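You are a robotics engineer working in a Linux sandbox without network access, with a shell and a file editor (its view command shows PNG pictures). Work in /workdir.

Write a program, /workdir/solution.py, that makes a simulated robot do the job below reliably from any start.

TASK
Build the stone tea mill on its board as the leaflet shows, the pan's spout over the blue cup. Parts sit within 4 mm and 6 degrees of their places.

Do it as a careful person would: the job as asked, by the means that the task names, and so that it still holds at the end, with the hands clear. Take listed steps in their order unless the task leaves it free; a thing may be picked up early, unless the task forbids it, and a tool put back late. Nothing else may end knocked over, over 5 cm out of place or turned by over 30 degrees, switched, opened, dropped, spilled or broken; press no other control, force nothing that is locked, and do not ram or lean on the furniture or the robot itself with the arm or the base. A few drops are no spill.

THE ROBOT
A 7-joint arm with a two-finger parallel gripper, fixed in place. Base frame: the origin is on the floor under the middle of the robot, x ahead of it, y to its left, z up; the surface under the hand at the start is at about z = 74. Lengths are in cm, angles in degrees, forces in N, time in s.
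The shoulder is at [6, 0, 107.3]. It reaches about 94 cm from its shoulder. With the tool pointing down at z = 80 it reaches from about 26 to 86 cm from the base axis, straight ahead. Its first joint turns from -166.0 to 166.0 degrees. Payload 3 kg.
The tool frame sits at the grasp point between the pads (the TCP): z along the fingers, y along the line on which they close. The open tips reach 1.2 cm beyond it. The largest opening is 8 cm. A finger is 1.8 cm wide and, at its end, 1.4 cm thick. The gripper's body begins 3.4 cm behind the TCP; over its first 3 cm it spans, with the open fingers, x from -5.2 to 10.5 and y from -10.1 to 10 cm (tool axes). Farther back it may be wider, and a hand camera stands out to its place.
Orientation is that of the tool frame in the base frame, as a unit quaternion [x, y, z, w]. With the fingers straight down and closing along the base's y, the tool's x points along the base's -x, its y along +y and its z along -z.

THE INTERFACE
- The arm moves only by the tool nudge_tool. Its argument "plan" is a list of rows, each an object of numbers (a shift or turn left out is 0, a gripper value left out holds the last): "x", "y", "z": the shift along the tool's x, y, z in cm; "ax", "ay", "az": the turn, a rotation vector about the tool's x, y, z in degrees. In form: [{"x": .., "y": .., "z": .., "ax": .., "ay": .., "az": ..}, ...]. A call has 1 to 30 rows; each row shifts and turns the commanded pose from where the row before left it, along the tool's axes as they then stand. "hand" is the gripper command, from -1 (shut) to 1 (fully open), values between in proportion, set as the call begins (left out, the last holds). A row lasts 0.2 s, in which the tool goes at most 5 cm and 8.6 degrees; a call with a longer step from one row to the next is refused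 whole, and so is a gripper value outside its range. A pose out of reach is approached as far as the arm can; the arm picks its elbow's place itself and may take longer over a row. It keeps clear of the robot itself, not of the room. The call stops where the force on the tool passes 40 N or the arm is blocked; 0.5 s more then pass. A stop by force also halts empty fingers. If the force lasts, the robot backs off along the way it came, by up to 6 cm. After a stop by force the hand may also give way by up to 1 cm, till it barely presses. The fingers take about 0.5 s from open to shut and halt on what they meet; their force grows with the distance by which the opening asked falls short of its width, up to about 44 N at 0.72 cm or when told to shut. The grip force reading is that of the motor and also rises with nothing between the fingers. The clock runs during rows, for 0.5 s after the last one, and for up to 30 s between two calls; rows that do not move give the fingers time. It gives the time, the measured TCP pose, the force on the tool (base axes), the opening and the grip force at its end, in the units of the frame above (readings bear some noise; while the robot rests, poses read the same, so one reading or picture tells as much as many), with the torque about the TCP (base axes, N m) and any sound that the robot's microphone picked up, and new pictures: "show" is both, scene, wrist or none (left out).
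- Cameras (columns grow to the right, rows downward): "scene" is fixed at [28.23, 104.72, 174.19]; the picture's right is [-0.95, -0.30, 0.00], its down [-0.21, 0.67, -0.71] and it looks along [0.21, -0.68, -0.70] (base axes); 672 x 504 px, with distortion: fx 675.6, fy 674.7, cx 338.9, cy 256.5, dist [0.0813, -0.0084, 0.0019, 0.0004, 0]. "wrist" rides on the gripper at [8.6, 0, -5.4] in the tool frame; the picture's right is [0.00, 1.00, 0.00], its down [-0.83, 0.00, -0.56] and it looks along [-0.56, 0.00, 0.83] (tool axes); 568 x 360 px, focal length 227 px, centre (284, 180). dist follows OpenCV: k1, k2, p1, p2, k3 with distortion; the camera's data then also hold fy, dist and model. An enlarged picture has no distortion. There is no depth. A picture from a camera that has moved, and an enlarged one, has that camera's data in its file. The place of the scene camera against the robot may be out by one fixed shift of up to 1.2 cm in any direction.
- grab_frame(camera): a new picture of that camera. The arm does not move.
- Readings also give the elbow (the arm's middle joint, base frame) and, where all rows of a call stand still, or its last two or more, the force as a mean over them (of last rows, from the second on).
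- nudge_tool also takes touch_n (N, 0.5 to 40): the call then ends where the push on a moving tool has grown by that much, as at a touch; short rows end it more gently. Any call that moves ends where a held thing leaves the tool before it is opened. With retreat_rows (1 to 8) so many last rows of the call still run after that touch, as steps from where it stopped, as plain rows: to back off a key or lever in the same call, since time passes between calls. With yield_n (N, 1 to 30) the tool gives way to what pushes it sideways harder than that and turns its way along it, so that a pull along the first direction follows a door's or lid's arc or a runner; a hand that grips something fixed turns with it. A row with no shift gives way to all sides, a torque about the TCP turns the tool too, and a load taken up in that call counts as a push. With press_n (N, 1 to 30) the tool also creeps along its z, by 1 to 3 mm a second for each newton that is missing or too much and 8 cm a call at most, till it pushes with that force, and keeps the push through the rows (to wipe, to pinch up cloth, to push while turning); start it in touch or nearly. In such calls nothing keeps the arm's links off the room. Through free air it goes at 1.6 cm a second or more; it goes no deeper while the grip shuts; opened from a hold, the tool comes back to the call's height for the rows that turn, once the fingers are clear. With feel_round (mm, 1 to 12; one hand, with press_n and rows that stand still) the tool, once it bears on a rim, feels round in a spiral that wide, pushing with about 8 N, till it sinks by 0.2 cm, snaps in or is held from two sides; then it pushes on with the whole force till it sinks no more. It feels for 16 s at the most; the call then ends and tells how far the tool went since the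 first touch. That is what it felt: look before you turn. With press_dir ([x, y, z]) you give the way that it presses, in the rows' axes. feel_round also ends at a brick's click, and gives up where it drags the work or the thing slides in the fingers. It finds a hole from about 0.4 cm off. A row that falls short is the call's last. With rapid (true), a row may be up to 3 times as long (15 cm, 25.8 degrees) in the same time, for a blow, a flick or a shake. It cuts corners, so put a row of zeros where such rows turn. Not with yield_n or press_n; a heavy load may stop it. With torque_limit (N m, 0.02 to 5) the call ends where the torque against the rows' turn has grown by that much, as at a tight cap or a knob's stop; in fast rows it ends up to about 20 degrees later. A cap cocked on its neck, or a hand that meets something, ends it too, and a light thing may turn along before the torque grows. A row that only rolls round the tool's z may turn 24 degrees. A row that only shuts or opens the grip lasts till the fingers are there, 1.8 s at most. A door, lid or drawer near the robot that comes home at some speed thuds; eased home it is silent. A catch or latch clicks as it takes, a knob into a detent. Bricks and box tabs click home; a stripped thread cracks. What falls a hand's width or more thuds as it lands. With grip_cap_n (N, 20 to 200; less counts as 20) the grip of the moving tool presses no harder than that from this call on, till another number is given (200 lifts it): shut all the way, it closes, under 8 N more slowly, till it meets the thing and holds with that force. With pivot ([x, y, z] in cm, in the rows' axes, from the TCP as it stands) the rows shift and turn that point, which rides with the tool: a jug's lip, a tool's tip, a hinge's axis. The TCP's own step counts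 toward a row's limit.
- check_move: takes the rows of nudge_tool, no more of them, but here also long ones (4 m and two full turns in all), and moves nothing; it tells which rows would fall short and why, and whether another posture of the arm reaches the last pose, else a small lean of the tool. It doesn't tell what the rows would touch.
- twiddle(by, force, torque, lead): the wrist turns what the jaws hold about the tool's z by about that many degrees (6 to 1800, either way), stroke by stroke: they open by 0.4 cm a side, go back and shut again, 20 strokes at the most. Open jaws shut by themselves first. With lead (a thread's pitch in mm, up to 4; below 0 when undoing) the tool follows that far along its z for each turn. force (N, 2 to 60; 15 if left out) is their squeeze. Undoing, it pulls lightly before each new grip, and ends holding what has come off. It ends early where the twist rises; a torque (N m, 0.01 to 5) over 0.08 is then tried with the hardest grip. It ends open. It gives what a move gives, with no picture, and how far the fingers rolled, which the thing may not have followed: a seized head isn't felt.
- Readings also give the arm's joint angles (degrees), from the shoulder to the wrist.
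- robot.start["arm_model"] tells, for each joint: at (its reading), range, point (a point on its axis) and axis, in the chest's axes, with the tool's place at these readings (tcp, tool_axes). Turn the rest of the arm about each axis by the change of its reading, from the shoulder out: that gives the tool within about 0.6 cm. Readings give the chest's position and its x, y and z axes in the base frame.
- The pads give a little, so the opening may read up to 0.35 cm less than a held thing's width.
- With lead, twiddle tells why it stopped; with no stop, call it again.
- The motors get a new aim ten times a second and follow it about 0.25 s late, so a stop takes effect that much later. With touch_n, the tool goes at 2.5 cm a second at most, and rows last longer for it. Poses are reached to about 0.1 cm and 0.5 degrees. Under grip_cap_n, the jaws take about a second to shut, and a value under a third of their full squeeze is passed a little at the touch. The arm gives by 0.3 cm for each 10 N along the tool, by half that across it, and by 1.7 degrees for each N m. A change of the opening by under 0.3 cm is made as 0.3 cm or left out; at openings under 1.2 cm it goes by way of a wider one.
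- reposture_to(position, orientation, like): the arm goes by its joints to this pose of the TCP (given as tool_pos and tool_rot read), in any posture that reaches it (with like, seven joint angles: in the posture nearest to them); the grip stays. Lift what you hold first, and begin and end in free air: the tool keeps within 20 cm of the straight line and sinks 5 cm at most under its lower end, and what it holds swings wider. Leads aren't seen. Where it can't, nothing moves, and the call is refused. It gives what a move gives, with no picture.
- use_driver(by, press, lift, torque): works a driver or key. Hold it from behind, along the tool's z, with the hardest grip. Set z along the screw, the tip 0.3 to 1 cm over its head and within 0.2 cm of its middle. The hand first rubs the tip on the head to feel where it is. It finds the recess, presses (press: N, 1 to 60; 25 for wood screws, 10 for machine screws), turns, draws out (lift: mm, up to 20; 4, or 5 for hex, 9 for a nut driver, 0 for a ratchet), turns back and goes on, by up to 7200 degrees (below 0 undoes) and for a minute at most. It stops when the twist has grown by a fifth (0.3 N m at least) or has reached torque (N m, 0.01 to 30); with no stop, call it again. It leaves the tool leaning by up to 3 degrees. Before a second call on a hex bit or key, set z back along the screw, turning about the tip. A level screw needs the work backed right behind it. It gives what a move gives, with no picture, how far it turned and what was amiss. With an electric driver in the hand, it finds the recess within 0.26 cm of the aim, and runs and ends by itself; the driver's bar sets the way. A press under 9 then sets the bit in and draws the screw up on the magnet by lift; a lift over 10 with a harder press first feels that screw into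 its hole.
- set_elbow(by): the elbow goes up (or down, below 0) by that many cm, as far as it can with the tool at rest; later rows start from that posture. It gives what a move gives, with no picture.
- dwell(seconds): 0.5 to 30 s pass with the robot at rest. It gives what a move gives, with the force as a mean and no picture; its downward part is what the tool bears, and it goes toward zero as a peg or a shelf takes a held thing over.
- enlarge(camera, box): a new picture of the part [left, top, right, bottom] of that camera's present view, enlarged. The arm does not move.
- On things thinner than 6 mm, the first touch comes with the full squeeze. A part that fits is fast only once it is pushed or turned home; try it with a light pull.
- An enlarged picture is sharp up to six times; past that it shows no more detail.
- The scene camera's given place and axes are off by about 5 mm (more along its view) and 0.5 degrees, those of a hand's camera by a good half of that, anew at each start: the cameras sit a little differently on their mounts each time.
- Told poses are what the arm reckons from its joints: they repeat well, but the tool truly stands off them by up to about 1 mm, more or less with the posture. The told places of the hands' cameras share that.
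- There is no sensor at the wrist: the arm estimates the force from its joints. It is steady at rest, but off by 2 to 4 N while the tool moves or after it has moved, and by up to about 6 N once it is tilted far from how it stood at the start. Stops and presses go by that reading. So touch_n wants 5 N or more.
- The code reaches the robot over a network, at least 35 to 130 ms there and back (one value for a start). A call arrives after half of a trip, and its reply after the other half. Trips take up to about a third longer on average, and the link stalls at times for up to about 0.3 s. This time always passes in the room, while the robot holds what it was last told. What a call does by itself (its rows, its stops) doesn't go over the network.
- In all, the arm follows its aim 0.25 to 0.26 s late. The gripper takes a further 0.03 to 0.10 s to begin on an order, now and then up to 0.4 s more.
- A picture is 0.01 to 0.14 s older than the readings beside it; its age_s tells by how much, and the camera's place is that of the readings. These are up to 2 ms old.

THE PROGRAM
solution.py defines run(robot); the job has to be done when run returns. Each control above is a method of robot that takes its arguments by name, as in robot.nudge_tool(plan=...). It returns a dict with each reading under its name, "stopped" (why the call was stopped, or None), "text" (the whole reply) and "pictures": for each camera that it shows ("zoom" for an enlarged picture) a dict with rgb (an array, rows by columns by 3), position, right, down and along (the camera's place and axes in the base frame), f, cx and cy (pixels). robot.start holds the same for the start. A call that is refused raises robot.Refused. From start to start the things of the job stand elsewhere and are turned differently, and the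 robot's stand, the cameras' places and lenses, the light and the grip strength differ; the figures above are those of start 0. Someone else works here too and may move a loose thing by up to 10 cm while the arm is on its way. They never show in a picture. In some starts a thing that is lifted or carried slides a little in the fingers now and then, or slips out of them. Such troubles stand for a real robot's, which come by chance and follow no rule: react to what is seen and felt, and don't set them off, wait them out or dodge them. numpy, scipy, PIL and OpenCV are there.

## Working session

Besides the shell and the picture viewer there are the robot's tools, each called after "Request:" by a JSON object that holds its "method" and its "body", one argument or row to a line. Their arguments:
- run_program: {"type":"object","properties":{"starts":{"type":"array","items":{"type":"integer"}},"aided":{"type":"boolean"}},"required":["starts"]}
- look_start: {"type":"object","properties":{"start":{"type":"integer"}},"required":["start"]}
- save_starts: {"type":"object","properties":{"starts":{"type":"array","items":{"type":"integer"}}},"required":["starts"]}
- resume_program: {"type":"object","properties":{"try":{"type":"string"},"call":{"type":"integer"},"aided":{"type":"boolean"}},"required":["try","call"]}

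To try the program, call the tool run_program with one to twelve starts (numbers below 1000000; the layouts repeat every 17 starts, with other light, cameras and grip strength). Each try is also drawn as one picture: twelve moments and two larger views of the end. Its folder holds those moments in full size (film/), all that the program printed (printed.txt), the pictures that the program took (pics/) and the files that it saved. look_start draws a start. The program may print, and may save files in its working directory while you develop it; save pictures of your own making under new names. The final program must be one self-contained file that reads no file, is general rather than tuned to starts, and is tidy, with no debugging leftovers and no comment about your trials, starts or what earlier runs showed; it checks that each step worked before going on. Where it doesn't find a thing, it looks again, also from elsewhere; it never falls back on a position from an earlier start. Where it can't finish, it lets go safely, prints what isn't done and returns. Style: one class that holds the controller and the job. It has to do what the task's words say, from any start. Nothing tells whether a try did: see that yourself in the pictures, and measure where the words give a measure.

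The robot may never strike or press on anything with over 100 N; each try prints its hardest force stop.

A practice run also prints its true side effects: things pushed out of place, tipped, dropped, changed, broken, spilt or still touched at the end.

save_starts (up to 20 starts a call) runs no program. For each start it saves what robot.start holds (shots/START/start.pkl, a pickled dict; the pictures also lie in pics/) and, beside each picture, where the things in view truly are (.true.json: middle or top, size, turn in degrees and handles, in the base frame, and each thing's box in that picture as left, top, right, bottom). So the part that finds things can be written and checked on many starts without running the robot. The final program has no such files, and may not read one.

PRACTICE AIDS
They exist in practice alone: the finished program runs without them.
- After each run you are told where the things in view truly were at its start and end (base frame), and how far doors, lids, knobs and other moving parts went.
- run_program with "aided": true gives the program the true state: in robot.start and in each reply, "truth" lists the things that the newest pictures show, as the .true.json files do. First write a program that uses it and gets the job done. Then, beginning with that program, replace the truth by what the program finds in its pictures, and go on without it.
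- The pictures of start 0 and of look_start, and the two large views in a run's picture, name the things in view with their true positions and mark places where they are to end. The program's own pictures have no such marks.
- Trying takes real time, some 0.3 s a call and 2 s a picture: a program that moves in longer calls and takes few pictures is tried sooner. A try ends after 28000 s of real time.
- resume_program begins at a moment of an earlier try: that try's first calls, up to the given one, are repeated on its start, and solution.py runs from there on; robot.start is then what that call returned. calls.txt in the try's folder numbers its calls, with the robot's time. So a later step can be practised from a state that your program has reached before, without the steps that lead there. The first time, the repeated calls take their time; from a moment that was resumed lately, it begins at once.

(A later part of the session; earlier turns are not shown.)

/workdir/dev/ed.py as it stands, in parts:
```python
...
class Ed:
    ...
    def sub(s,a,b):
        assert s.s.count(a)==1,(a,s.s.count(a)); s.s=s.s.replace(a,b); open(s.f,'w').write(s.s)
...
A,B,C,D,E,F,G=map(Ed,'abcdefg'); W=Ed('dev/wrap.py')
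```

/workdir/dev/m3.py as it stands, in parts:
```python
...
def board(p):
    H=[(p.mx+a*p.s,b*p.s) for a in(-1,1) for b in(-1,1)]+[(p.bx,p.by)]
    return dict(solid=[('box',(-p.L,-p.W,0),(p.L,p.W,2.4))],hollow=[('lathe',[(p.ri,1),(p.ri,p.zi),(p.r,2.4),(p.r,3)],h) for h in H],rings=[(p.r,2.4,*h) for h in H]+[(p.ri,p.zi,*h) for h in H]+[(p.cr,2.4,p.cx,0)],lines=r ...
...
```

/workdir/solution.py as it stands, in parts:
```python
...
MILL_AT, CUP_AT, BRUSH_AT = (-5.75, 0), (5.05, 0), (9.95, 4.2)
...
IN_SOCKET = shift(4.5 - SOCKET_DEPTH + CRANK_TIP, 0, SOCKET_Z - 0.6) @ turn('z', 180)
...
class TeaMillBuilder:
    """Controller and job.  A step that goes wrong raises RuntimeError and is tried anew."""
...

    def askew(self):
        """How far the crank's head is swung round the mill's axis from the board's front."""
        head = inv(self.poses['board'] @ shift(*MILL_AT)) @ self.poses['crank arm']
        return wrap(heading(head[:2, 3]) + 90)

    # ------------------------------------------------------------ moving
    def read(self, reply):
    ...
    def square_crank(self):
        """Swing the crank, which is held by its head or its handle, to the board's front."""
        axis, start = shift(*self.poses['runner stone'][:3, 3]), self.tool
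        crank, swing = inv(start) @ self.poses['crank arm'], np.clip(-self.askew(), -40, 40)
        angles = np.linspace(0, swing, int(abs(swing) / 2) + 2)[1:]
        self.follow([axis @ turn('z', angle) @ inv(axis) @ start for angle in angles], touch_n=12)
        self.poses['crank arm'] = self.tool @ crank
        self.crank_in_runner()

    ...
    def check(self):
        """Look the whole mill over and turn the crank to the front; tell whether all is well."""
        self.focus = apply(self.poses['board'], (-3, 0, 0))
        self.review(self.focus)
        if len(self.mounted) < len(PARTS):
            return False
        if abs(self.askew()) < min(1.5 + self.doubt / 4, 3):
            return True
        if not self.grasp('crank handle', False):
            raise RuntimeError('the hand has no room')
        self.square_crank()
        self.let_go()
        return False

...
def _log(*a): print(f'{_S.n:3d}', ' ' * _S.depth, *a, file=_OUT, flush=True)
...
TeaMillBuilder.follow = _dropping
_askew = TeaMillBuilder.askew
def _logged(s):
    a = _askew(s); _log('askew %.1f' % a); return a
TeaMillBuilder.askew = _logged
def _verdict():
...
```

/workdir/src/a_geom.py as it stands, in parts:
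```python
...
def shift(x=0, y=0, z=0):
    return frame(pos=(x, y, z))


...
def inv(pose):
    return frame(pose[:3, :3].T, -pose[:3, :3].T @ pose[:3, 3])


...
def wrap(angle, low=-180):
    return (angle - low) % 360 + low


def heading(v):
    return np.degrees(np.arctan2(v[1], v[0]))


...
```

```bash
cd /workdir && cp -r src src_v5 && cat > dev/e40.py <<'E'
exec(open('/workdir/dev/ed.py').read())
G.sub('''    def askew(self):
        """How far the crank's head is swung round the mill's axis from the board's front."""
        head = inv(self.poses['board'] @ shift(*MILL_AT)) @ self.poses['crank arm']
        return wrap(heading(head[:2, 3]) + 90)
''','''    def crank_miss(self):
        """How far the crank has yet to go in, and to swing, to be in its place over the board."""
        head = (inv(self.poses['board'] @ shift(*MILL_AT)) @ self.poses['crank arm'])[:2, 3]
        return max(np.linalg.norm(head) - IN_SOCKET[0, 3] + 0.08, 0), -wrap(heading(head) + 90)
''')
G.sub('''        """Swing the crank, which is held by its head or its handle, to the board's front."""
        axis, start = shift(*self.poses['runner stone'][:3, 3]), self.tool
        crank, swing = inv(start) @ self.poses['crank arm'], np.clip(-self.askew(), -40, 40)
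        angles = np.linspace(0, swing, int(abs(swing) / 2) + 2)[1:]
''','''        """Push the crank, which is held by its head or its handle, in and to the board's front."""
        axis, crank = shift(*self.poses['runner stone'][:3, 3]), inv(self.tool) @ self.poses['crank arm']
        short, swing = np.clip(self.crank_miss(), -40, (0.4, 40))
        start = self.poses['crank arm'] @ shift(short) @ inv(crank)
        angles = np.linspace(0, swing, int(abs(swing) / 2) + 2)
''')
G.sub('''        axis, crank = shift(*self.poses['runner stone'][:3, 3]), inv(self.tool) @ self.poses['crank arm']
''','''        axis = shift(*self.poses['runner stone'][:3, 3])
        crank = inv(self.tool) @ self.poses['crank arm']
''')
G.sub('''        if abs(self.askew()) < min(1.5 + self.doubt / 4, 3):
''','''        short, swing = self.crank_miss()
        if np.hypot(short, np.radians(swing) * IN_SOCKET[0, 3]) < min(0.22 + self.doubt / 30, 0.4):
''')
G.sub('"""Look the whole mill over and turn the crank to the front; tell whether all is well."""','"""Look the whole mill over and set the crank right; tell whether all is well."""')
W.sub('''_askew = TeaMillBuilder.askew
def _logged(s):
    a = _askew(s); _log('askew %.1f' % a); return a
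TeaMillBuilder.askew = _logged''','''_askew = TeaMillBuilder.crank_miss
def _logged(s):
    a = _askew(s); _log('askew %.2f %.1f' % a); return a
TeaMillBuilder.crank_miss = _logged''')
E
python dev/e40.py && diff -r src src_v5; awk 'length>100' src/*.py; ./mk.sh && python -c "import ast;ast.parse(open('solution.py').read())"; cat src/a_geom.py src/b_hand.py
```

```text
diff -r src/g_robot.py src_v5/g_robot.py
92,95c92,95
<     def crank_miss(self):
<         """How far the crank has yet to go in, and to swing, to be in its place over the board."""
<         head = (inv(self.poses['board'] @ shift(*MILL_AT)) @ self.poses['crank arm'])[:2, 3]
<         return max(np.linalg.norm(head) - IN_SOCKET[0, 3] + 0.08, 0), -wrap(heading(head) + 90)
---
>     def askew(self):
>         """How far the crank's head is swung round the mill's axis from the board's front."""
>         head = inv(self.poses['board'] @ shift(*MILL_AT)) @ self.poses['crank arm']
>         return wrap(heading(head[:2, 3]) + 90)
662,667c662,665
<         """Push the crank, which is held by its head or its handle, in and to the board's front."""
<         axis = shift(*self.poses['runner stone'][:3, 3])
<         crank = inv(self.tool) @ self.poses['crank arm']
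<         short, swing = np.clip(self.crank_miss(), -40, (0.4, 40))
<         start = self.poses['crank arm'] @ shift(short) @ inv(crank)
<         angles = np.linspace(0, swing, int(abs(swing) / 2) + 2)
---
>         """Swing the crank, which is held by its head or its handle, to the board's front."""
>         axis, start = shift(*self.poses['runner stone'][:3, 3]), self.tool
>         crank, swing = inv(start) @ self.poses['crank arm'], np.clip(-self.askew(), -40, 40)
>         angles = np.linspace(0, swing, int(abs(swing) / 2) + 2)[1:]
724c722
<         """Look the whole mill over and set the crank right; tell whether all is well."""
---
>         """Look the whole mill over and turn the crank to the front; tell whether all is well."""
729,730c727
<         short, swing = self.crank_miss()
<         if np.hypot(short, np.radians(swing) * IN_SOCKET[0, 3]) < min(0.22 + self.doubt / 30, 0.4):
---
>         if abs(self.askew()) < min(1.5 + self.doubt / 4, 3):
1801 solution.py
"""Build the stone tea mill on its board, in the order of the leaflet.

Every thing is known by its shape.  The wrist camera, calibrated on the board,
finds things by colour and measures them by their edges: on the table, in the
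fingers and on the mill.  Each part is gripped where the hand has room, measured
again over its seat, put in by touch and then checked.  After any trouble the
place is looked over, and the work goes on from the state that is seen.
Lengths are in cm, angles in degrees, forces in N; poses are 4 x 4 matrices.
"""
from collections import Counter
from contextlib import suppress
from itertools import islice, product
from operator import attrgetter
from types import SimpleNamespace as Record

import cv2
import numpy as np
from scipy.spatial.transform import Rotation


# ---------------------------------------------------------------- poses

def frame(rot=None, pos=(0, 0, 0)):
    pose = np.eye(4)
    if rot is not None:
        pose[:3, :3] = rot
    pose[:3, 3] = pos
    return pose


def shift(x=0, y=0, z=0):
    return frame(pos=(x, y, z))


def turn(axis, degrees):
    return from_twist([0, 0, 0] + [degrees * (axis == name) for name in 'xyz'])


def inv(pose):
    return frame(pose[:3, :3].T, -pose[:3, :3].T @ pose[:3, 3])


def apply(pose, pts):
    return np.asarray(pts, float) @ pose[:3, :3].T + pose[:3, 3]


def from_twist(v):
    """The pose that a shift and a rotation vector stand for."""
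    return frame(cv2.Rodrigues(np.radians(v[3:]))[0], v[:3])


def to_twist(pose):
    return np.append(pose[:3, 3], np.degrees(cv2.Rodrigues(pose[:3, :3])[0]))


def apart(a, b):
    """Distance and angle between two poses."""
    v = to_twist(inv(a) @ b)
    return np.linalg.norm(v[:3]), np.linalg.norm(v[3:])


def wrap(angle, low=-180):
    return (angle - low) % 360 + low


def heading(v):
    return np.degrees(np.arctan2(v[1], v[0]))


def yaw_of(pose):
    """The turn about the vertical that is left when the lean is taken out."""
    return heading((pose[0, 0] + pose[1, 1], pose[1, 0] - pose[0, 1]))


def lean_of(pose):
    return np.degrees(np.arccos(np.clip(pose[2, 2], -1, 1)))


def unit(v):
    return v / (np.linalg.norm(v, axis=-1, keepdims=True) + 1e-9)


# ---------------------------------------------------------------- shapes

def lathe(*profile, at=(0, 0)):
    """A turned body from (radius, height) pairs, bottom up."""
    r, z = np.array(profile, float).T
    return Record(r=r, z=z, at=at,
                  lo=np.r_[np.subtract(at, r.max()), z[0]], hi=np.r_[np.add(at, r.max()), z[-1]])


def block(*limits, slope=0):
    """A box from its x, y and z limits; its front may slope back."""
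    lo, hi = np.sort(np.array(limits, float), axis=1).T
    return Record(r=None, lo=lo, hi=hi, slope=slope)


def outside(bodies, pts):
    """Roughly how far points lie outside of a set of bodies; negative inside."""
    x, y, z = np.moveaxis(pts, -1, 0)
    gap = np.full(x.shape, np.inf)
    for body in bodies:
        if body.r is None:
            side = np.maximum(np.maximum(body.lo[0] - x, x - body.hi[0]),
                              np.maximum(body.lo[1] + body.slope * z - y, y - body.hi[1]))
        else:
            side = np.hypot(x - body.at[0], y - body.at[1]) - np.interp(z, body.z, body.r)
        gap = np.minimum(gap, np.maximum(side, np.maximum(body.lo[2] - z, z - body.hi[2])))
    return gap


def outside_shape(shape, pts):
    return np.maximum(outside(shape.solid, pts), -outside(shape.hollow, pts))


def ring(radius, z, at=(0, 0), span=(0, 360)):
    """Edge points (place and direction) round a level circle."""
    a = np.radians(np.linspace(*span, int(np.clip(30 * radius, 20, 80)), endpoint=False))
    c, s = np.cos(a), np.sin(a)
    return np.c_[at[0] + radius * c, at[1] + radius * s, z + 0 * a, -s, c, 0 * a]


def line(a, b):
    """Edge points (place and direction) along a straight edge, short of its ends."""
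    a, b = np.array(a, float), np.array(b, float)
    count = int(np.clip(np.linalg.norm(b - a) / 0.22, 5, 40))
    share = np.linspace(0.1, 0.9, count)[:, None]
    return np.c_[a + share * (b - a), unit(b - a) + 0 * share]


def loop(*corners):
    return np.vstack([line(a, b) for a, b in zip(corners, corners[1:] + corners[:1])])


def rectangle(x0, x1, y0, y1, z):
    return loop((x0, y0, z), (x1, y0, z), (x1, y1, z), (x0, y1, z))


def lattice(lo, hi, step):
    axes = [np.linspace(a, b, int(np.ceil((b - a) / step)) + 1) for a, b in zip(lo, hi)]
    return np.stack(np.meshgrid(*axes, indexing='ij'), -1).reshape(-1, len(axes))


def make_shape(solid, edges, hollow=(), tints=(), flips=False):
    """Solid bodies less hollow ones, with their edges and tints, the one seen from above first.

    A shape that flips is the same when it is turned over about its x axis.
    """
    lo = np.min([body.lo for body in solid], axis=0)
    hi = np.max([body.hi for body in solid], axis=0)
    return Record(solid=solid, hollow=hollow, edges=np.vstack([np.zeros((0, 6)), *edges]),
                  lo=lo, hi=hi, middle=(lo + hi) / 2, radius=np.linalg.norm(hi - lo) / 2,
                  round=all(body.r is not None for body in solid), tints=tints,
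                  flips=[shift(z=hi[2]) @ turn('x', 180)] * flips, skin=None, bulk=None)


def bulk_of(shape):
    """Points that fill a shape, its hollows too."""
    if shape.bulk is None:
        pts = lattice(shape.lo + 0.01, shape.hi - 0.01, shape.radius / 20)
        shape.bulk = pts[outside(shape.solid, pts) < 0]
    return shape.bulk


def skin_of(shape):
    """Points that cover the surface of a shape."""
    if shape.skin is None:
        step = max(0.2, shape.radius / 70)
        pts = lattice(shape.lo, shape.hi, step)
        shape.skin = pts[np.abs(outside_shape(shape, pts)) < 0.55 * step]
    return shape.skin


def span_of(shape):
    """How far an upright shape reaches out from its middle."""
    return np.linalg.norm((bulk_of(shape) - shape.middle)[:, :2], axis=1).max()


def contour(body, eye):
    """Edge points where the curved side of a turned body leaves the sight of an eye."""
    r, z = np.r_[0, body.r, 0], np.r_[body.z[0], body.z, body.z[-1]]
    dr, dz = np.diff(r), np.diff(z)
    reach, bearing = np.hypot(*eye[:2]) + 1e-9, np.arctan2(eye[1], eye[0])
    limit = (r[:-1] * dz + (eye[2] - z[:-1]) * dr) / (reach * np.maximum(dz, 1e-9))
    edges = [np.zeros((0, 6))]
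    for i in np.flatnonzero((np.abs(limit) < 1) & (dz > 0.6)):
        for a in bearing + np.arccos(limit[i]) * np.array([-1, 1]):
            edges.append(line(*[(r[j] * np.cos(a), r[j] * np.sin(a), z[j]) for j in (i, i + 1)]))
    for i in range(1, len(r) - 1):
        rim = ring(r[i], z[i])
        facing = rim[:, :2] @ eye[:2] / (r[i] * reach)
        edges.append(rim[(facing > limit[i - 1]) != (facing > limit[i])])
    return np.vstack(edges)


def hidden(shape, pts, eye):
    """Which points a shape hides from an eye, all in the shape's frame."""
    ray = unit(eye - pts)
    with np.errstate(divide='ignore', invalid='ignore'):
        ends = np.stack([(shape.lo - pts) / ray, (shape.hi - pts) / ray])
    first = np.maximum(ends.min(0).max(1), 0.12)
    last = np.minimum(ends.max(0).min(1), np.linalg.norm(eye - pts, axis=1))
    cut = last > first
    if cut.any():
        along = first[cut, None] + np.linspace(0, 1, 60) ** 1.5 * (last - first)[cut, None]
        probes = pts[cut, None] + along[..., None] * ray[cut, None]
        cut[cut] = (outside_shape(shape, probes) < -0.03).any(1)
    return cut


# ---------------------------------------------------------------- the hand

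DOWN = turn('y', 180)                   # the tool pointing down, its camera looking along +x
MOUNT = shift(8.6, 0, -5.5) @ turn('y', -34.22) @ turn('z', 90)      # the told camera
WRIST_F, WRIST_SIZE = 226.8, np.array([568, 360])
SHOULDER, REACH = np.array([6, 0, 107.3]), (20.5, 70)       # the reach is that of the wrist
EASY_JOINTS = [-15, 0, 135, 0, 60, 0]   # from the second on, with the hand high and the elbow up
YAW_RANGE = (-108, 198)                 # of the tool against the arm's direction
BODY = [block((-2.2, 2.2), (-10.2, 10.2), (-5, -3.4)),
        block((-3.2, 3.2), (-10.4, 10.4), (-12, -5)),
        block((-5.3, 0), (-3, 3), (-10, -4.6)),
        block((6.7, 10.6), (-1.9, 1.9), (-9, -4.4)),
        block((0, 9), (-1.2, 1.2), (-12, -7)),
        block((-5.5, 5.5), (-5.5, 5.5), (-30, -10.5))]


def fingers(opening):
    """The two fingers at an opening, as boxes in the tool's frame."""
    return [block((-half, half), side * (opening / 2 + np.array(depths)), heights)
            for side in (-1, 1)
            for half, depths, heights in ((0.92, (0, 1.35), (-0.7, 1.1)),
                                          (1.1, (0.45, 2.0), (-1.5, -0.6)),
                                          (1.1, (0.9, 2.7), (-3.4, -1.5)))]


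def hull(bodies, step):
    """Points on the faces of some boxes."""
    grids = [lattice(body.lo, body.hi, step) for body in bodies]
    return np.vstack([pts[outside([body], pts) > -1e-6] for body, pts in zip(bodies, grids)])


BODY_POINTS = np.vstack([hull(BODY[:-1], 1), hull(BODY[-1:], 2)])
WRIST_POINTS = np.array([(6.3 * np.cos(a), y, -6.3 * np.sin(a))
                         for a in np.linspace(0, 2 * np.pi, 24) for y in np.linspace(-9, 9, 13)])
RAKES = [turn('z', yaw) @ turn('y', lean) @ DOWN @ shift(0.92 * np.sign(lean), 0, -1.1)
         for yaw in (0, 180) for lean in (40, -25)]     # tool poses about the tips' lower edge
PALM = make_shape([block((-2, 2), (-10, 10), (-10, -3.5))], [])
```

Request:
{"method": "run_program", "body": {
  "starts": [43,49,50,51,52,53,54,55],
  "aided": true
}}

```text
start 43: the program ran to its end; ended at 643 s after 528 calls; force stops 0; side effects: none; picture: runs/032_start43/film.png
truly, at the start (base frame, cm): mill leg middle [32.2, 10.5, 78.3], turned -15.0 degrees; mill leg middle [45.8, 0.2, 78.3], turned 36.0 degrees; mill leg middle [49.5, -8.7, 78.3], turned -24.0 degrees; mill leg middle [44.6, -5.4, 78.3], turned -172.0 degrees; powder cup middle [50.1, 64.2, 76.5], turned -20.0 degrees; mill seat middle [36.8, 46.8, 75.8], turned 1.0 degrees; copper pan middle [55.8, 42.8, 75.1], turned 30.0 degrees; bed stone middle [36.7, 66.2, 76.9], turned -178.0 degrees; runner stone middle [57.8, -2.0, 76.1], turned -4.0 degrees; crank arm middle [55.7, 27.6, 74.6], turned 168.0 degrees; crank handle middle [57.0, -13.2, 76.8], turned -132.0 degrees; hopper middle [66.0, -12.5, 75.8], turned 169.0 degrees; mill brush middle [36.0, -19.0, 79.7], turned -90.0 degrees; mill board middle [42.5, 19.3,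 75.2], turned -90.0 degrees; peg rack middle [36.0, -9.0, 75.0], turned -90.0 degrees; leaflet middle [79.7, 16.8, 87.3], turned -94.0 degrees
truly, at the end (base frame, cm): mill leg middle [46.6, 21.1, 79.4], turned 31.0 degrees; mill leg middle [38.5, 29.1, 79.4], turned 155.0 degrees; mill leg middle [38.6, 21.1, 79.4], turned 51.0 degrees; mill leg middle [46.6, 29.1, 79.4], turned 128.0 degrees; powder cup middle [42.5, 14.3, 77.4], turned -92.0 degrees; mill seat middle [42.6, 25.1, 84.2], turned 90.0 degrees; copper pan middle [42.6, 23.6, 84.9], turned -91.0 degrees; bed stone middle [42.6, 25.1, 87.0], turned 156.0 degrees; runner stone middle [42.7, 25.1, 89.5], turned -179.0 degrees; crank arm middle [37.1, 25.1, 89.3], turned -179.0 degrees; crank handle middle [35.0, 25.1, 91.4], turned -108.0 degrees; hopper middle [42.8, 25.2, 92.2], turned -145.0 degrees; mill brush middle [46.7, 9.4, 80.0], turned -29.0 degrees; mill board middle [42.5, 19.3, 75.2], turned -90.0 degrees; leaflet middle [79.7, 16.8, 87.3], turned -94.0 degrees
[183] seat: it slipped out of the fingers
[220] seat: the seat is not where it was
[526] The tea mill is built.

start 49: the program ran to its end; ended at 470 s after 405 calls; force stops 0; side effects: none; picture: runs/032_start49/film.png
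truly, at the start (base frame, cm): mill leg middle [38.0, 62.0, 78.3], turned 38.0 degrees; mill leg middle [29.8, 59.7, 78.3], turned 139.0 degrees; mill leg middle [27.6, 38.4, 78.3], turned -161.0 degrees; mill leg middle [49.4, 43.2, 78.3], turned 57.0 degrees; powder cup middle [6.2, 42.7, 76.5], turned 11.0 degrees; mill seat middle [1.8, 66.1, 75.8], turned -44.0 degrees; copper pan middle [10.0, 82.6, 75.1], turned 117.0 degrees; bed stone middle [-14.7, 78.0, 76.9], turned 142.0 degrees; runner stone middle [36.7, 41.9, 76.1], turned -143.0 degrees; crank arm middle [24.7, 64.1, 74.6], turned 60.0 degrees; crank handle middle [20.0, 31.1, 76.8], turned 93.0 degrees; hopper middle [42.1, 33.1, 75.8], turned 48.0 degrees; mill brush middle [41.1, 15.9, 79.7], turned -47.0 degrees; mill board middle [16.4, 50.7, 75.2], turned -45.0 degrees
truly, at the end (base frame, cm): mill leg middle [6.7, 54.7, 79.4], turned 143.0 degrees; mill leg middle [12.4, 49.0, 79.4], turned 169.0 degrees; mill leg middle [12.3, 60.4, 79.4], turned -116.0 degrees; mill leg middle [18.1, 54.8, 79.4], turned 74.0 degrees; powder cup middle [20.0, 47.1, 77.4], turned 54.0 degrees; mill seat middle [12.4, 54.7, 84.2], turned 45.0 degrees; copper pan middle [13.4, 53.7, 84.9], turned -45.0 degrees; bed stone middle [12.3, 54.7, 87.0], turned 120.0 degrees; runner stone middle [12.4, 54.8, 89.5], turned -135.0 degrees; crank arm middle [8.4, 50.8, 89.3], turned -135.0 degrees; crank handle middle [7.0, 49.4, 91.4], turned 155.0 degrees; hopper middle [12.4, 54.8, 92.2], turned 91.0 degrees; mill brush middle [26.5, 46.6, 80.0], turned -1.0 degrees; mill board middle [16.4, 50.7, 75.2], turned -45.0 degrees; peg rack middle [34.3, 23.2, 75.0], turned -47.0 degrees
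[403] The tea mill is built.

start 50: the program ran to its end; ended at 806 s after 2090 calls; force stops 0; side effects: none; picture: runs/032_start50/film.png
truly, at the start (base frame, cm): mill leg middle [67.2, -1.5, 78.3], turned -130.0 degrees; mill leg middle [52.6, -2.8, 78.3], turned 94.0 degrees; mill leg middle [52.4, -18.8, 78.3], turned -152.0 degrees; mill leg middle [63.6, 5.4, 78.3], turned -178.0 degrees; powder cup middle [68.6, 55.9, 76.5], turned 89.0 degrees; mill seat middle [48.4, 40.4, 75.8], turned -85.0 degrees; copper pan middle [66.2, 40.4, 75.1], turned 45.0 degrees; bed stone middle [55.0, 65.4, 76.9], turned 64.0 degrees; runner stone middle [62.8, -17.9, 76.1], turned -89.0 degrees; crank arm middle [40.6, 10.5, 74.6], turned -102.0 degrees; crank handle middle [70.2, 7.0, 76.8], turned -167.0 degrees; hopper middle [72.6, -14.0, 75.8], turned 165.0 degrees; mill brush middle [46.0, -24.0, 79.7], turned -90.0 degrees; peg rack middle [46.0, -14.0, 75.0], turned -90.0 degrees; mill board middle [52.5, 14.3, 75.2], turned -90.0 degrees
truly, at the end (base frame, cm): mill leg middle [56.5, 16.0, 79.4], turned -55.0 degrees; mill leg middle [48.5, 24.0, 79.4], turned -144.0 degrees; mill leg middle [56.6, 24.0, 79.4], turned -104.0 degrees; mill leg middle [48.6, 16.0, 79.4], turned -148.0 degrees; powder cup middle [52.5, 9.3, 77.4], turned 119.0 degrees; mill seat middle [52.6, 20.0, 84.2], turned -90.0 degrees; copper pan middle [52.7, 18.6, 84.9], turned -90.0 degrees; bed stone middle [52.6, 19.9, 87.0], turned 39.0 degrees; runner stone middle [52.7, 20.0, 89.5], turned 179.0 degrees; crank arm middle [46.8, 20.0, 89.3], turned 179.0 degrees; crank handle middle [44.7, 20.1, 91.4], turned -97.0 degrees; hopper middle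 [52.8, 20.0, 92.2], turned -165.0 degrees; mill brush middle [56.7, 4.3, 80.0], turned -30.0 degrees; mill board middle [52.5, 14.3, 75.2], turned -90.0 degrees; peg rack middle [46.0, -14.0, 75.0], turned -90.0 degrees
[560] crank handle: the hand has no room
[872] crank handle: the hand has no room
[1128] crank handle: the hand has no room
[1384] crank handle: the hand has no room
[1638] crank handle: the hand has no room
[1892] crank handle: the hand has no room
[1978] crank handle: it has moved
[2088] The tea mill is built.

start 51: the program ran to its end; ended at 494 s after 414 calls; force stops 0; side effects: none; picture: runs/032_start51/film.png
truly, at the start (base frame, cm): mill leg middle [74.0, -3.8, 78.3], turned -165.0 degrees; mill leg middle [59.1, -2.2, 78.3], turned 147.0 degrees; mill leg middle [45.2, 5.1, 78.3], turned -104.0 degrees; mill leg middle [49.3, -1.2, 78.3], turned -112.0 degrees; powder cup middle [70.8, 28.2, 76.5], turned -42.0 degrees; mill seat middle [51.3, 37.9, 75.8], turned -20.0 degrees; copper pan middle [70.0, 42.1, 75.1], turned -9.0 degrees; bed stone middle [52.4, 53.1, 76.9], turned -114.0 degrees; runner stone middle [73.9, 5.9, 76.1], turned -18.0 degrees; crank arm middle [76.2, -13.1, 74.6], turned -57.0 degrees; crank handle middle [46.8, -9.8, 76.8], turned 1.0 degrees; hopper middle [63.9, -9.4, 75.8], turned 20.0 degrees; mill brush middle [53.6, -29.3, 79.7], turned -90.0 degrees; mill board middle [57.5, 14.3, 75.2], turned -90.0 degrees; peg rack middle [53.6, -19.3, 75.0], turned -90.0 degrees
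truly, at the end (base frame, cm): mill leg middle [61.5, 16.1, 79.4], turned 180.0 degrees; mill leg middle [53.5, 24.0, 79.4], turned -78.0 degrees; mill leg middle [61.6, 24.0, 79.4], turned -135.0 degrees; mill leg middle [53.5, 16.1, 79.4], turned -97.0 degrees; powder cup middle [57.4, 9.3, 77.4], turned -152.0 degrees; mill seat middle [57.6, 20.0, 84.2], turned 0.0 degrees; copper pan middle [57.6, 18.5, 84.9], turned -91.0 degrees; bed stone middle [57.6, 19.9, 87.0], turned -135.0 degrees; runner stone middle [57.7, 20.0, 89.5], turned 180.0 degrees; crank arm middle [52.0, 20.0, 89.3], turned 180.0 degrees; crank handle middle [49.9, 20.0, 91.4], turned 20.0 degrees; hopper middle [57.6, 19.9, 92.2], turned 51.0 degrees; mill brush middle [61.7, 4.3, 80.0], turned -29.0 degrees; mill board middle [57.5, 14.3, 75.2], turned -90.0 degrees; peg rack middle [53.6, -19.3, 75.0], turned -90.0 degrees
[412] The tea mill is built.

start 52: the program ran to its end; ended at 501 s after 448 calls; force stops 0; side effects: none; picture: runs/032_start52/film.png
truly, at the start (base frame, cm): mill leg middle [29.6, 28.0, 78.3], turned -163.0 degrees; mill leg middle [66.5, 45.3, 78.3], turned 150.0 degrees; mill leg middle [64.9, 34.6, 78.3], turned 25.0 degrees; mill leg middle [51.8, 38.4, 78.3], turned -41.0 degrees; powder cup middle [11.6, 50.7, 76.5], turned -7.0 degrees; mill seat middle [4.7, 62.0, 75.8], turned -132.0 degrees; copper pan middle [22.4, 68.2, 75.1], turned -125.0 degrees; bed stone middle [-7.8, 73.8, 76.9], turned 135.0 degrees; runner stone middle [47.5, 46.7, 76.1], turned -73.0 degrees; crank arm middle [60.7, 42.4, 74.6], turned -47.0 degrees; crank handle middle [45.4, 31.5, 76.8], turned -121.0 degrees; hopper middle [50.8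, 22.4, 75.8], turned -74.0 degrees; mill brush middle [51.2, 11.0, 79.7], turned -42.0 degrees; peg rack middle [43.8, 17.7, 75.0], turned -42.0 degrees; mill board middle [30.6, 43.7, 75.2], turned -45.0 degrees
truly, at the end (base frame, cm): mill leg middle [26.5, 42.1, 79.4], turned -148.0 degrees; mill leg middle [20.8, 47.7, 79.4], turned -115.0 degrees; mill leg middle [32.2, 47.8, 79.4], turned 70.0 degrees; mill leg middle [26.5, 53.4, 79.4], turned -43.0 degrees; powder cup middle [34.1, 40.1, 77.4], turned 73.0 degrees; mill seat middle [26.5, 47.8, 84.2], turned -135.0 degrees; copper pan middle [27.6, 46.8, 84.9], turned -45.0 degrees; bed stone middle [26.6, 47.8, 87.0], turned 94.0 degrees; runner stone middle [26.5, 47.8, 89.5], turned -135.0 degrees; crank arm middle [22.5, 43.8, 89.3], turned -134.0 degrees; crank handle middle [21.1, 42.3, 91.4], turned -140.0 degrees; hopper middle [26.5, 47.8, 92.2], turned -28.0 degrees; mill brush middle [40.6, 39.6, 80.0], turned 33.0 degrees; mill board middle [30.6, 43.7, 75.2], turned -45.0 degrees; peg rack middle [43.8, 17.7, 75.0], turned -42.0 degrees
[266] runner stone: the runner stone is not where it was
[446] The tea mill is built.

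start 53: the program ran to its end; ended at 513 s after 447 calls; force stops 0; side effects: none; picture: runs/032_start53/film.png
truly, at the start (base frame, cm): mill leg middle [44.8, 38.9, 78.3], turned -95.0 degrees; mill leg middle [54.3, 42.3, 78.3], turned 67.0 degrees; mill leg middle [48.8, 68.0, 78.3], turned 108.0 degrees; mill leg middle [57.6, 56.2, 78.3], turned 75.0 degrees; powder cup middle [-19.7, 66.9, 76.5], turned 56.0 degrees; mill seat middle [2.3, 48.3, 75.8], turned -1.0 degrees; copper pan middle [-1.7, 65.3, 75.1], turned 92.0 degrees; bed stone middle [-17.7, 48.4, 76.9], turned -158.0 degrees; runner stone middle [47.0, 58.6, 76.1], turned -82.0 degrees; crank arm middle [34.0, 64.1, 74.6], turned 32.0 degrees; crank handle middle [49.0, 73.0, 76.8], turned 50.0 degrees; hopper middle [29.0, 72.1, 75.8], turned 173.0 degrees; mill brush middle [64.0, 46.0, 79.7], turned 0.0 degrees; mill board middle [25.7, 52.5, 75.2], turned 0.0 degrees; peg rack middle [54.0, 46.0, 75.0], turned 0.0 degrees
truly, at the end (base frame, cm): mill leg middle [16.1, 56.7, 79.4], turned -49.0 degrees; mill leg middle [24.1, 56.7, 79.4], turned 116.0 degrees; mill leg middle [24.0, 48.7, 79.4], turned 123.0 degrees; mill leg middle [16.0, 48.7, 79.4], turned 44.0 degrees; powder cup middle [30.7, 52.6, 77.4], turned 70.0 degrees; mill seat middle [20.0, 52.7, 84.2], turned 0.0 degrees; copper pan middle [21.6, 52.8, 84.9], turned 0.0 degrees; bed stone middle [20.1, 52.7, 87.0], turned 115.0 degrees; runner stone middle [20.1, 52.8, 89.5], turned -91.0 degrees; crank arm middle [20.0, 47.1, 89.3], turned -93.0 degrees; crank handle middle [19.9, 45.1, 91.4], turned 68.0 degrees; hopper middle [20.1, 52.7, 92.2], turned 171.0 degrees; mill brush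 middle [35.8, 56.8, 80.0], turned 105.0 degrees; mill board middle [25.8, 52.6, 75.2], turned 0.0 degrees; peg rack middle [54.0, 46.0, 75.0], turned 0.0 degrees
[251] bed stone: it slipped out of the fingers
[445] The tea mill is built.

start 54: the program ran to its end; ended at 797 s after 676 calls; force stops 0; side effects: none; picture: runs/032_start54/film.png
truly, at the start (base frame, cm): mill leg middle [31.1, 21.9, 78.3], turned -165.0 degrees; mill leg middle [33.9, 17.7, 78.3], turned -22.0 degrees; mill leg middle [53.7, 32.7, 78.3], turned 24.0 degrees; mill leg middle [20.9, 30.1, 78.3], turned -132.0 degrees; powder cup middle [5.8, 72.0, 76.5], turned 67.0 degrees; mill seat middle [6.9, 53.5, 75.8], turned 128.0 degrees; copper pan middle [22.6, 62.8, 75.1], turned 153.0 degrees; bed stone middle [-7.4, 64.7, 76.9], turned 63.0 degrees; runner stone middle [47.6, 24.4, 76.1], turned -132.0 degrees; crank arm middle [62.2, 39.5, 74.6], turned -17.0 degrees; crank handle middle [44.4, 6.6, 76.8], turned -86.0 degrees; hopper middle [61.3, 20.8, 75.8], turned 39.0 degrees; mill brush middle [52.6, 7.0, 79.7], turned -43.0 degrees; mill board middle [30.6, 36.6, 75.2], turned -45.0 degrees; peg rack middle [45.2, 13.7, 75.0], turned -43.0 degrees; leaflet middle [50.2, 67.2, 87.3], turned -45.0 degrees
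truly, at the end (base frame, cm): mill leg middle [32.3, 40.7, 79.4], turned -180.0 degrees; mill leg middle [26.6, 46.4, 79.4], turned 8.0 degrees; mill leg middle [20.9, 40.7, 79.4], turned 129.0 degrees; mill leg middle [26.5, 35.0, 79.4], turned -132.0 degrees; powder cup middle [34.1, 33.1, 77.4], turned 48.0 degrees; mill seat middle [26.6, 40.7, 84.2], turned 135.0 degrees; copper pan middle [27.7, 39.8, 84.9], turned -44.0 degrees; bed stone middle [26.7, 40.8, 87.0], turned 23.0 degrees; runner stone middle [26.7, 40.9, 89.5], turned -136.0 degrees; crank arm middle [22.6, 36.9, 89.3], turned -134.0 degrees; crank handle middle [21.2, 35.4, 91.4], turned -61.0 degrees; hopper middle [26.7, 40.9, 92.2], turned 86.0 degrees; mill brush middle [40.6, 32.5, 80.0], turned 32.0 degrees; mill board middle [30.6, 36.6, 75.2], turned -45.0 degrees; leaflet middle [50.2, 67.2, 87.3], turned -45.0 degrees; peg rack middle [45.2, 13.7, 75.0], turned -43.0 degrees
[350] crank arm: it does not go in
[424] crank arm: the fingers missed it
[474] crank arm: the crank arm is not where it was
[522] crank arm: it slipped out of the fingers
[674] The tea mill is built.

start 55: the program ran to its end; ended at 578 s after 488 calls; force stops 0; side effects: none; picture: runs/032_start55/film.png
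truly, at the start (base frame, cm): mill leg middle [34.2, 60.8, 78.3], turned 148.0 degrees; mill leg middle [33.8, 51.0, 78.3], turned 56.0 degrees; mill leg middle [54.4, 45.0, 78.3], turned 136.0 degrees; mill leg middle [42.4, 52.4, 78.3], turned -171.0 degrees; powder cup middle [-6.7, 78.7, 76.5], turned 142.0 degrees; mill seat middle [0.8, 59.0, 75.8], turned -31.0 degrees; copper pan middle [16.3, 69.7, 75.1], turned 75.0 degrees; bed stone middle [-12.9, 68.2, 76.9], turned -132.0 degrees; runner stone middle [42.0, 31.1, 76.1], turned -110.0 degrees; crank arm middle [40.1, 47.2, 74.6], turned 114.0 degrees; crank handle middle [49.8, 38.2, 76.8], turned -51.0 degrees; hopper middle [62.0, 44.6, 75.8], turned 133.0 degrees; mill brush middle [45.8, 11.7, 79.7], turned -49.0 degrees; peg rack middle [39.2, 19.2, 75.0], turned -49.0 degrees
truly, at the end (base frame, cm): mill leg middle [19.5, 42.1, 79.4], turned 149.0 degrees; mill leg middle [13.8, 47.8, 79.4], turned 177.0 degrees; mill leg middle [25.1, 47.7, 79.4], turned 46.0 degrees; mill leg middle [19.4, 53.4, 79.4], turned 99.0 degrees; powder cup middle [27.1, 40.0, 77.4], turned 168.0 degrees; mill seat middle [19.5, 47.8, 84.2], turned -135.0 degrees; copper pan middle [20.5, 46.8, 84.9], turned -45.0 degrees; bed stone middle [19.5, 47.9, 87.0], turned -161.0 degrees; runner stone middle [19.5, 47.9, 89.5], turned -135.0 degrees; crank arm middle [15.5, 43.9, 89.3], turned -135.0 degrees; crank handle middle [14.1, 42.5, 91.4], turned -38.0 degrees; hopper middle [19.4, 47.9, 92.2], turned 163.0 degrees; mill brush middle [33.5, 39.6, 80.0], turned 27.0 degrees; mill board middle [23.5, 43.7, 75.2], turned -45.0 degrees; peg rack middle [39.2, 19.2, 75.0], turned -49.0 degrees
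[176] seat: the seat is not where it was
[268] pan: it slipped out of the fingers
[486] The tea mill is built.
```

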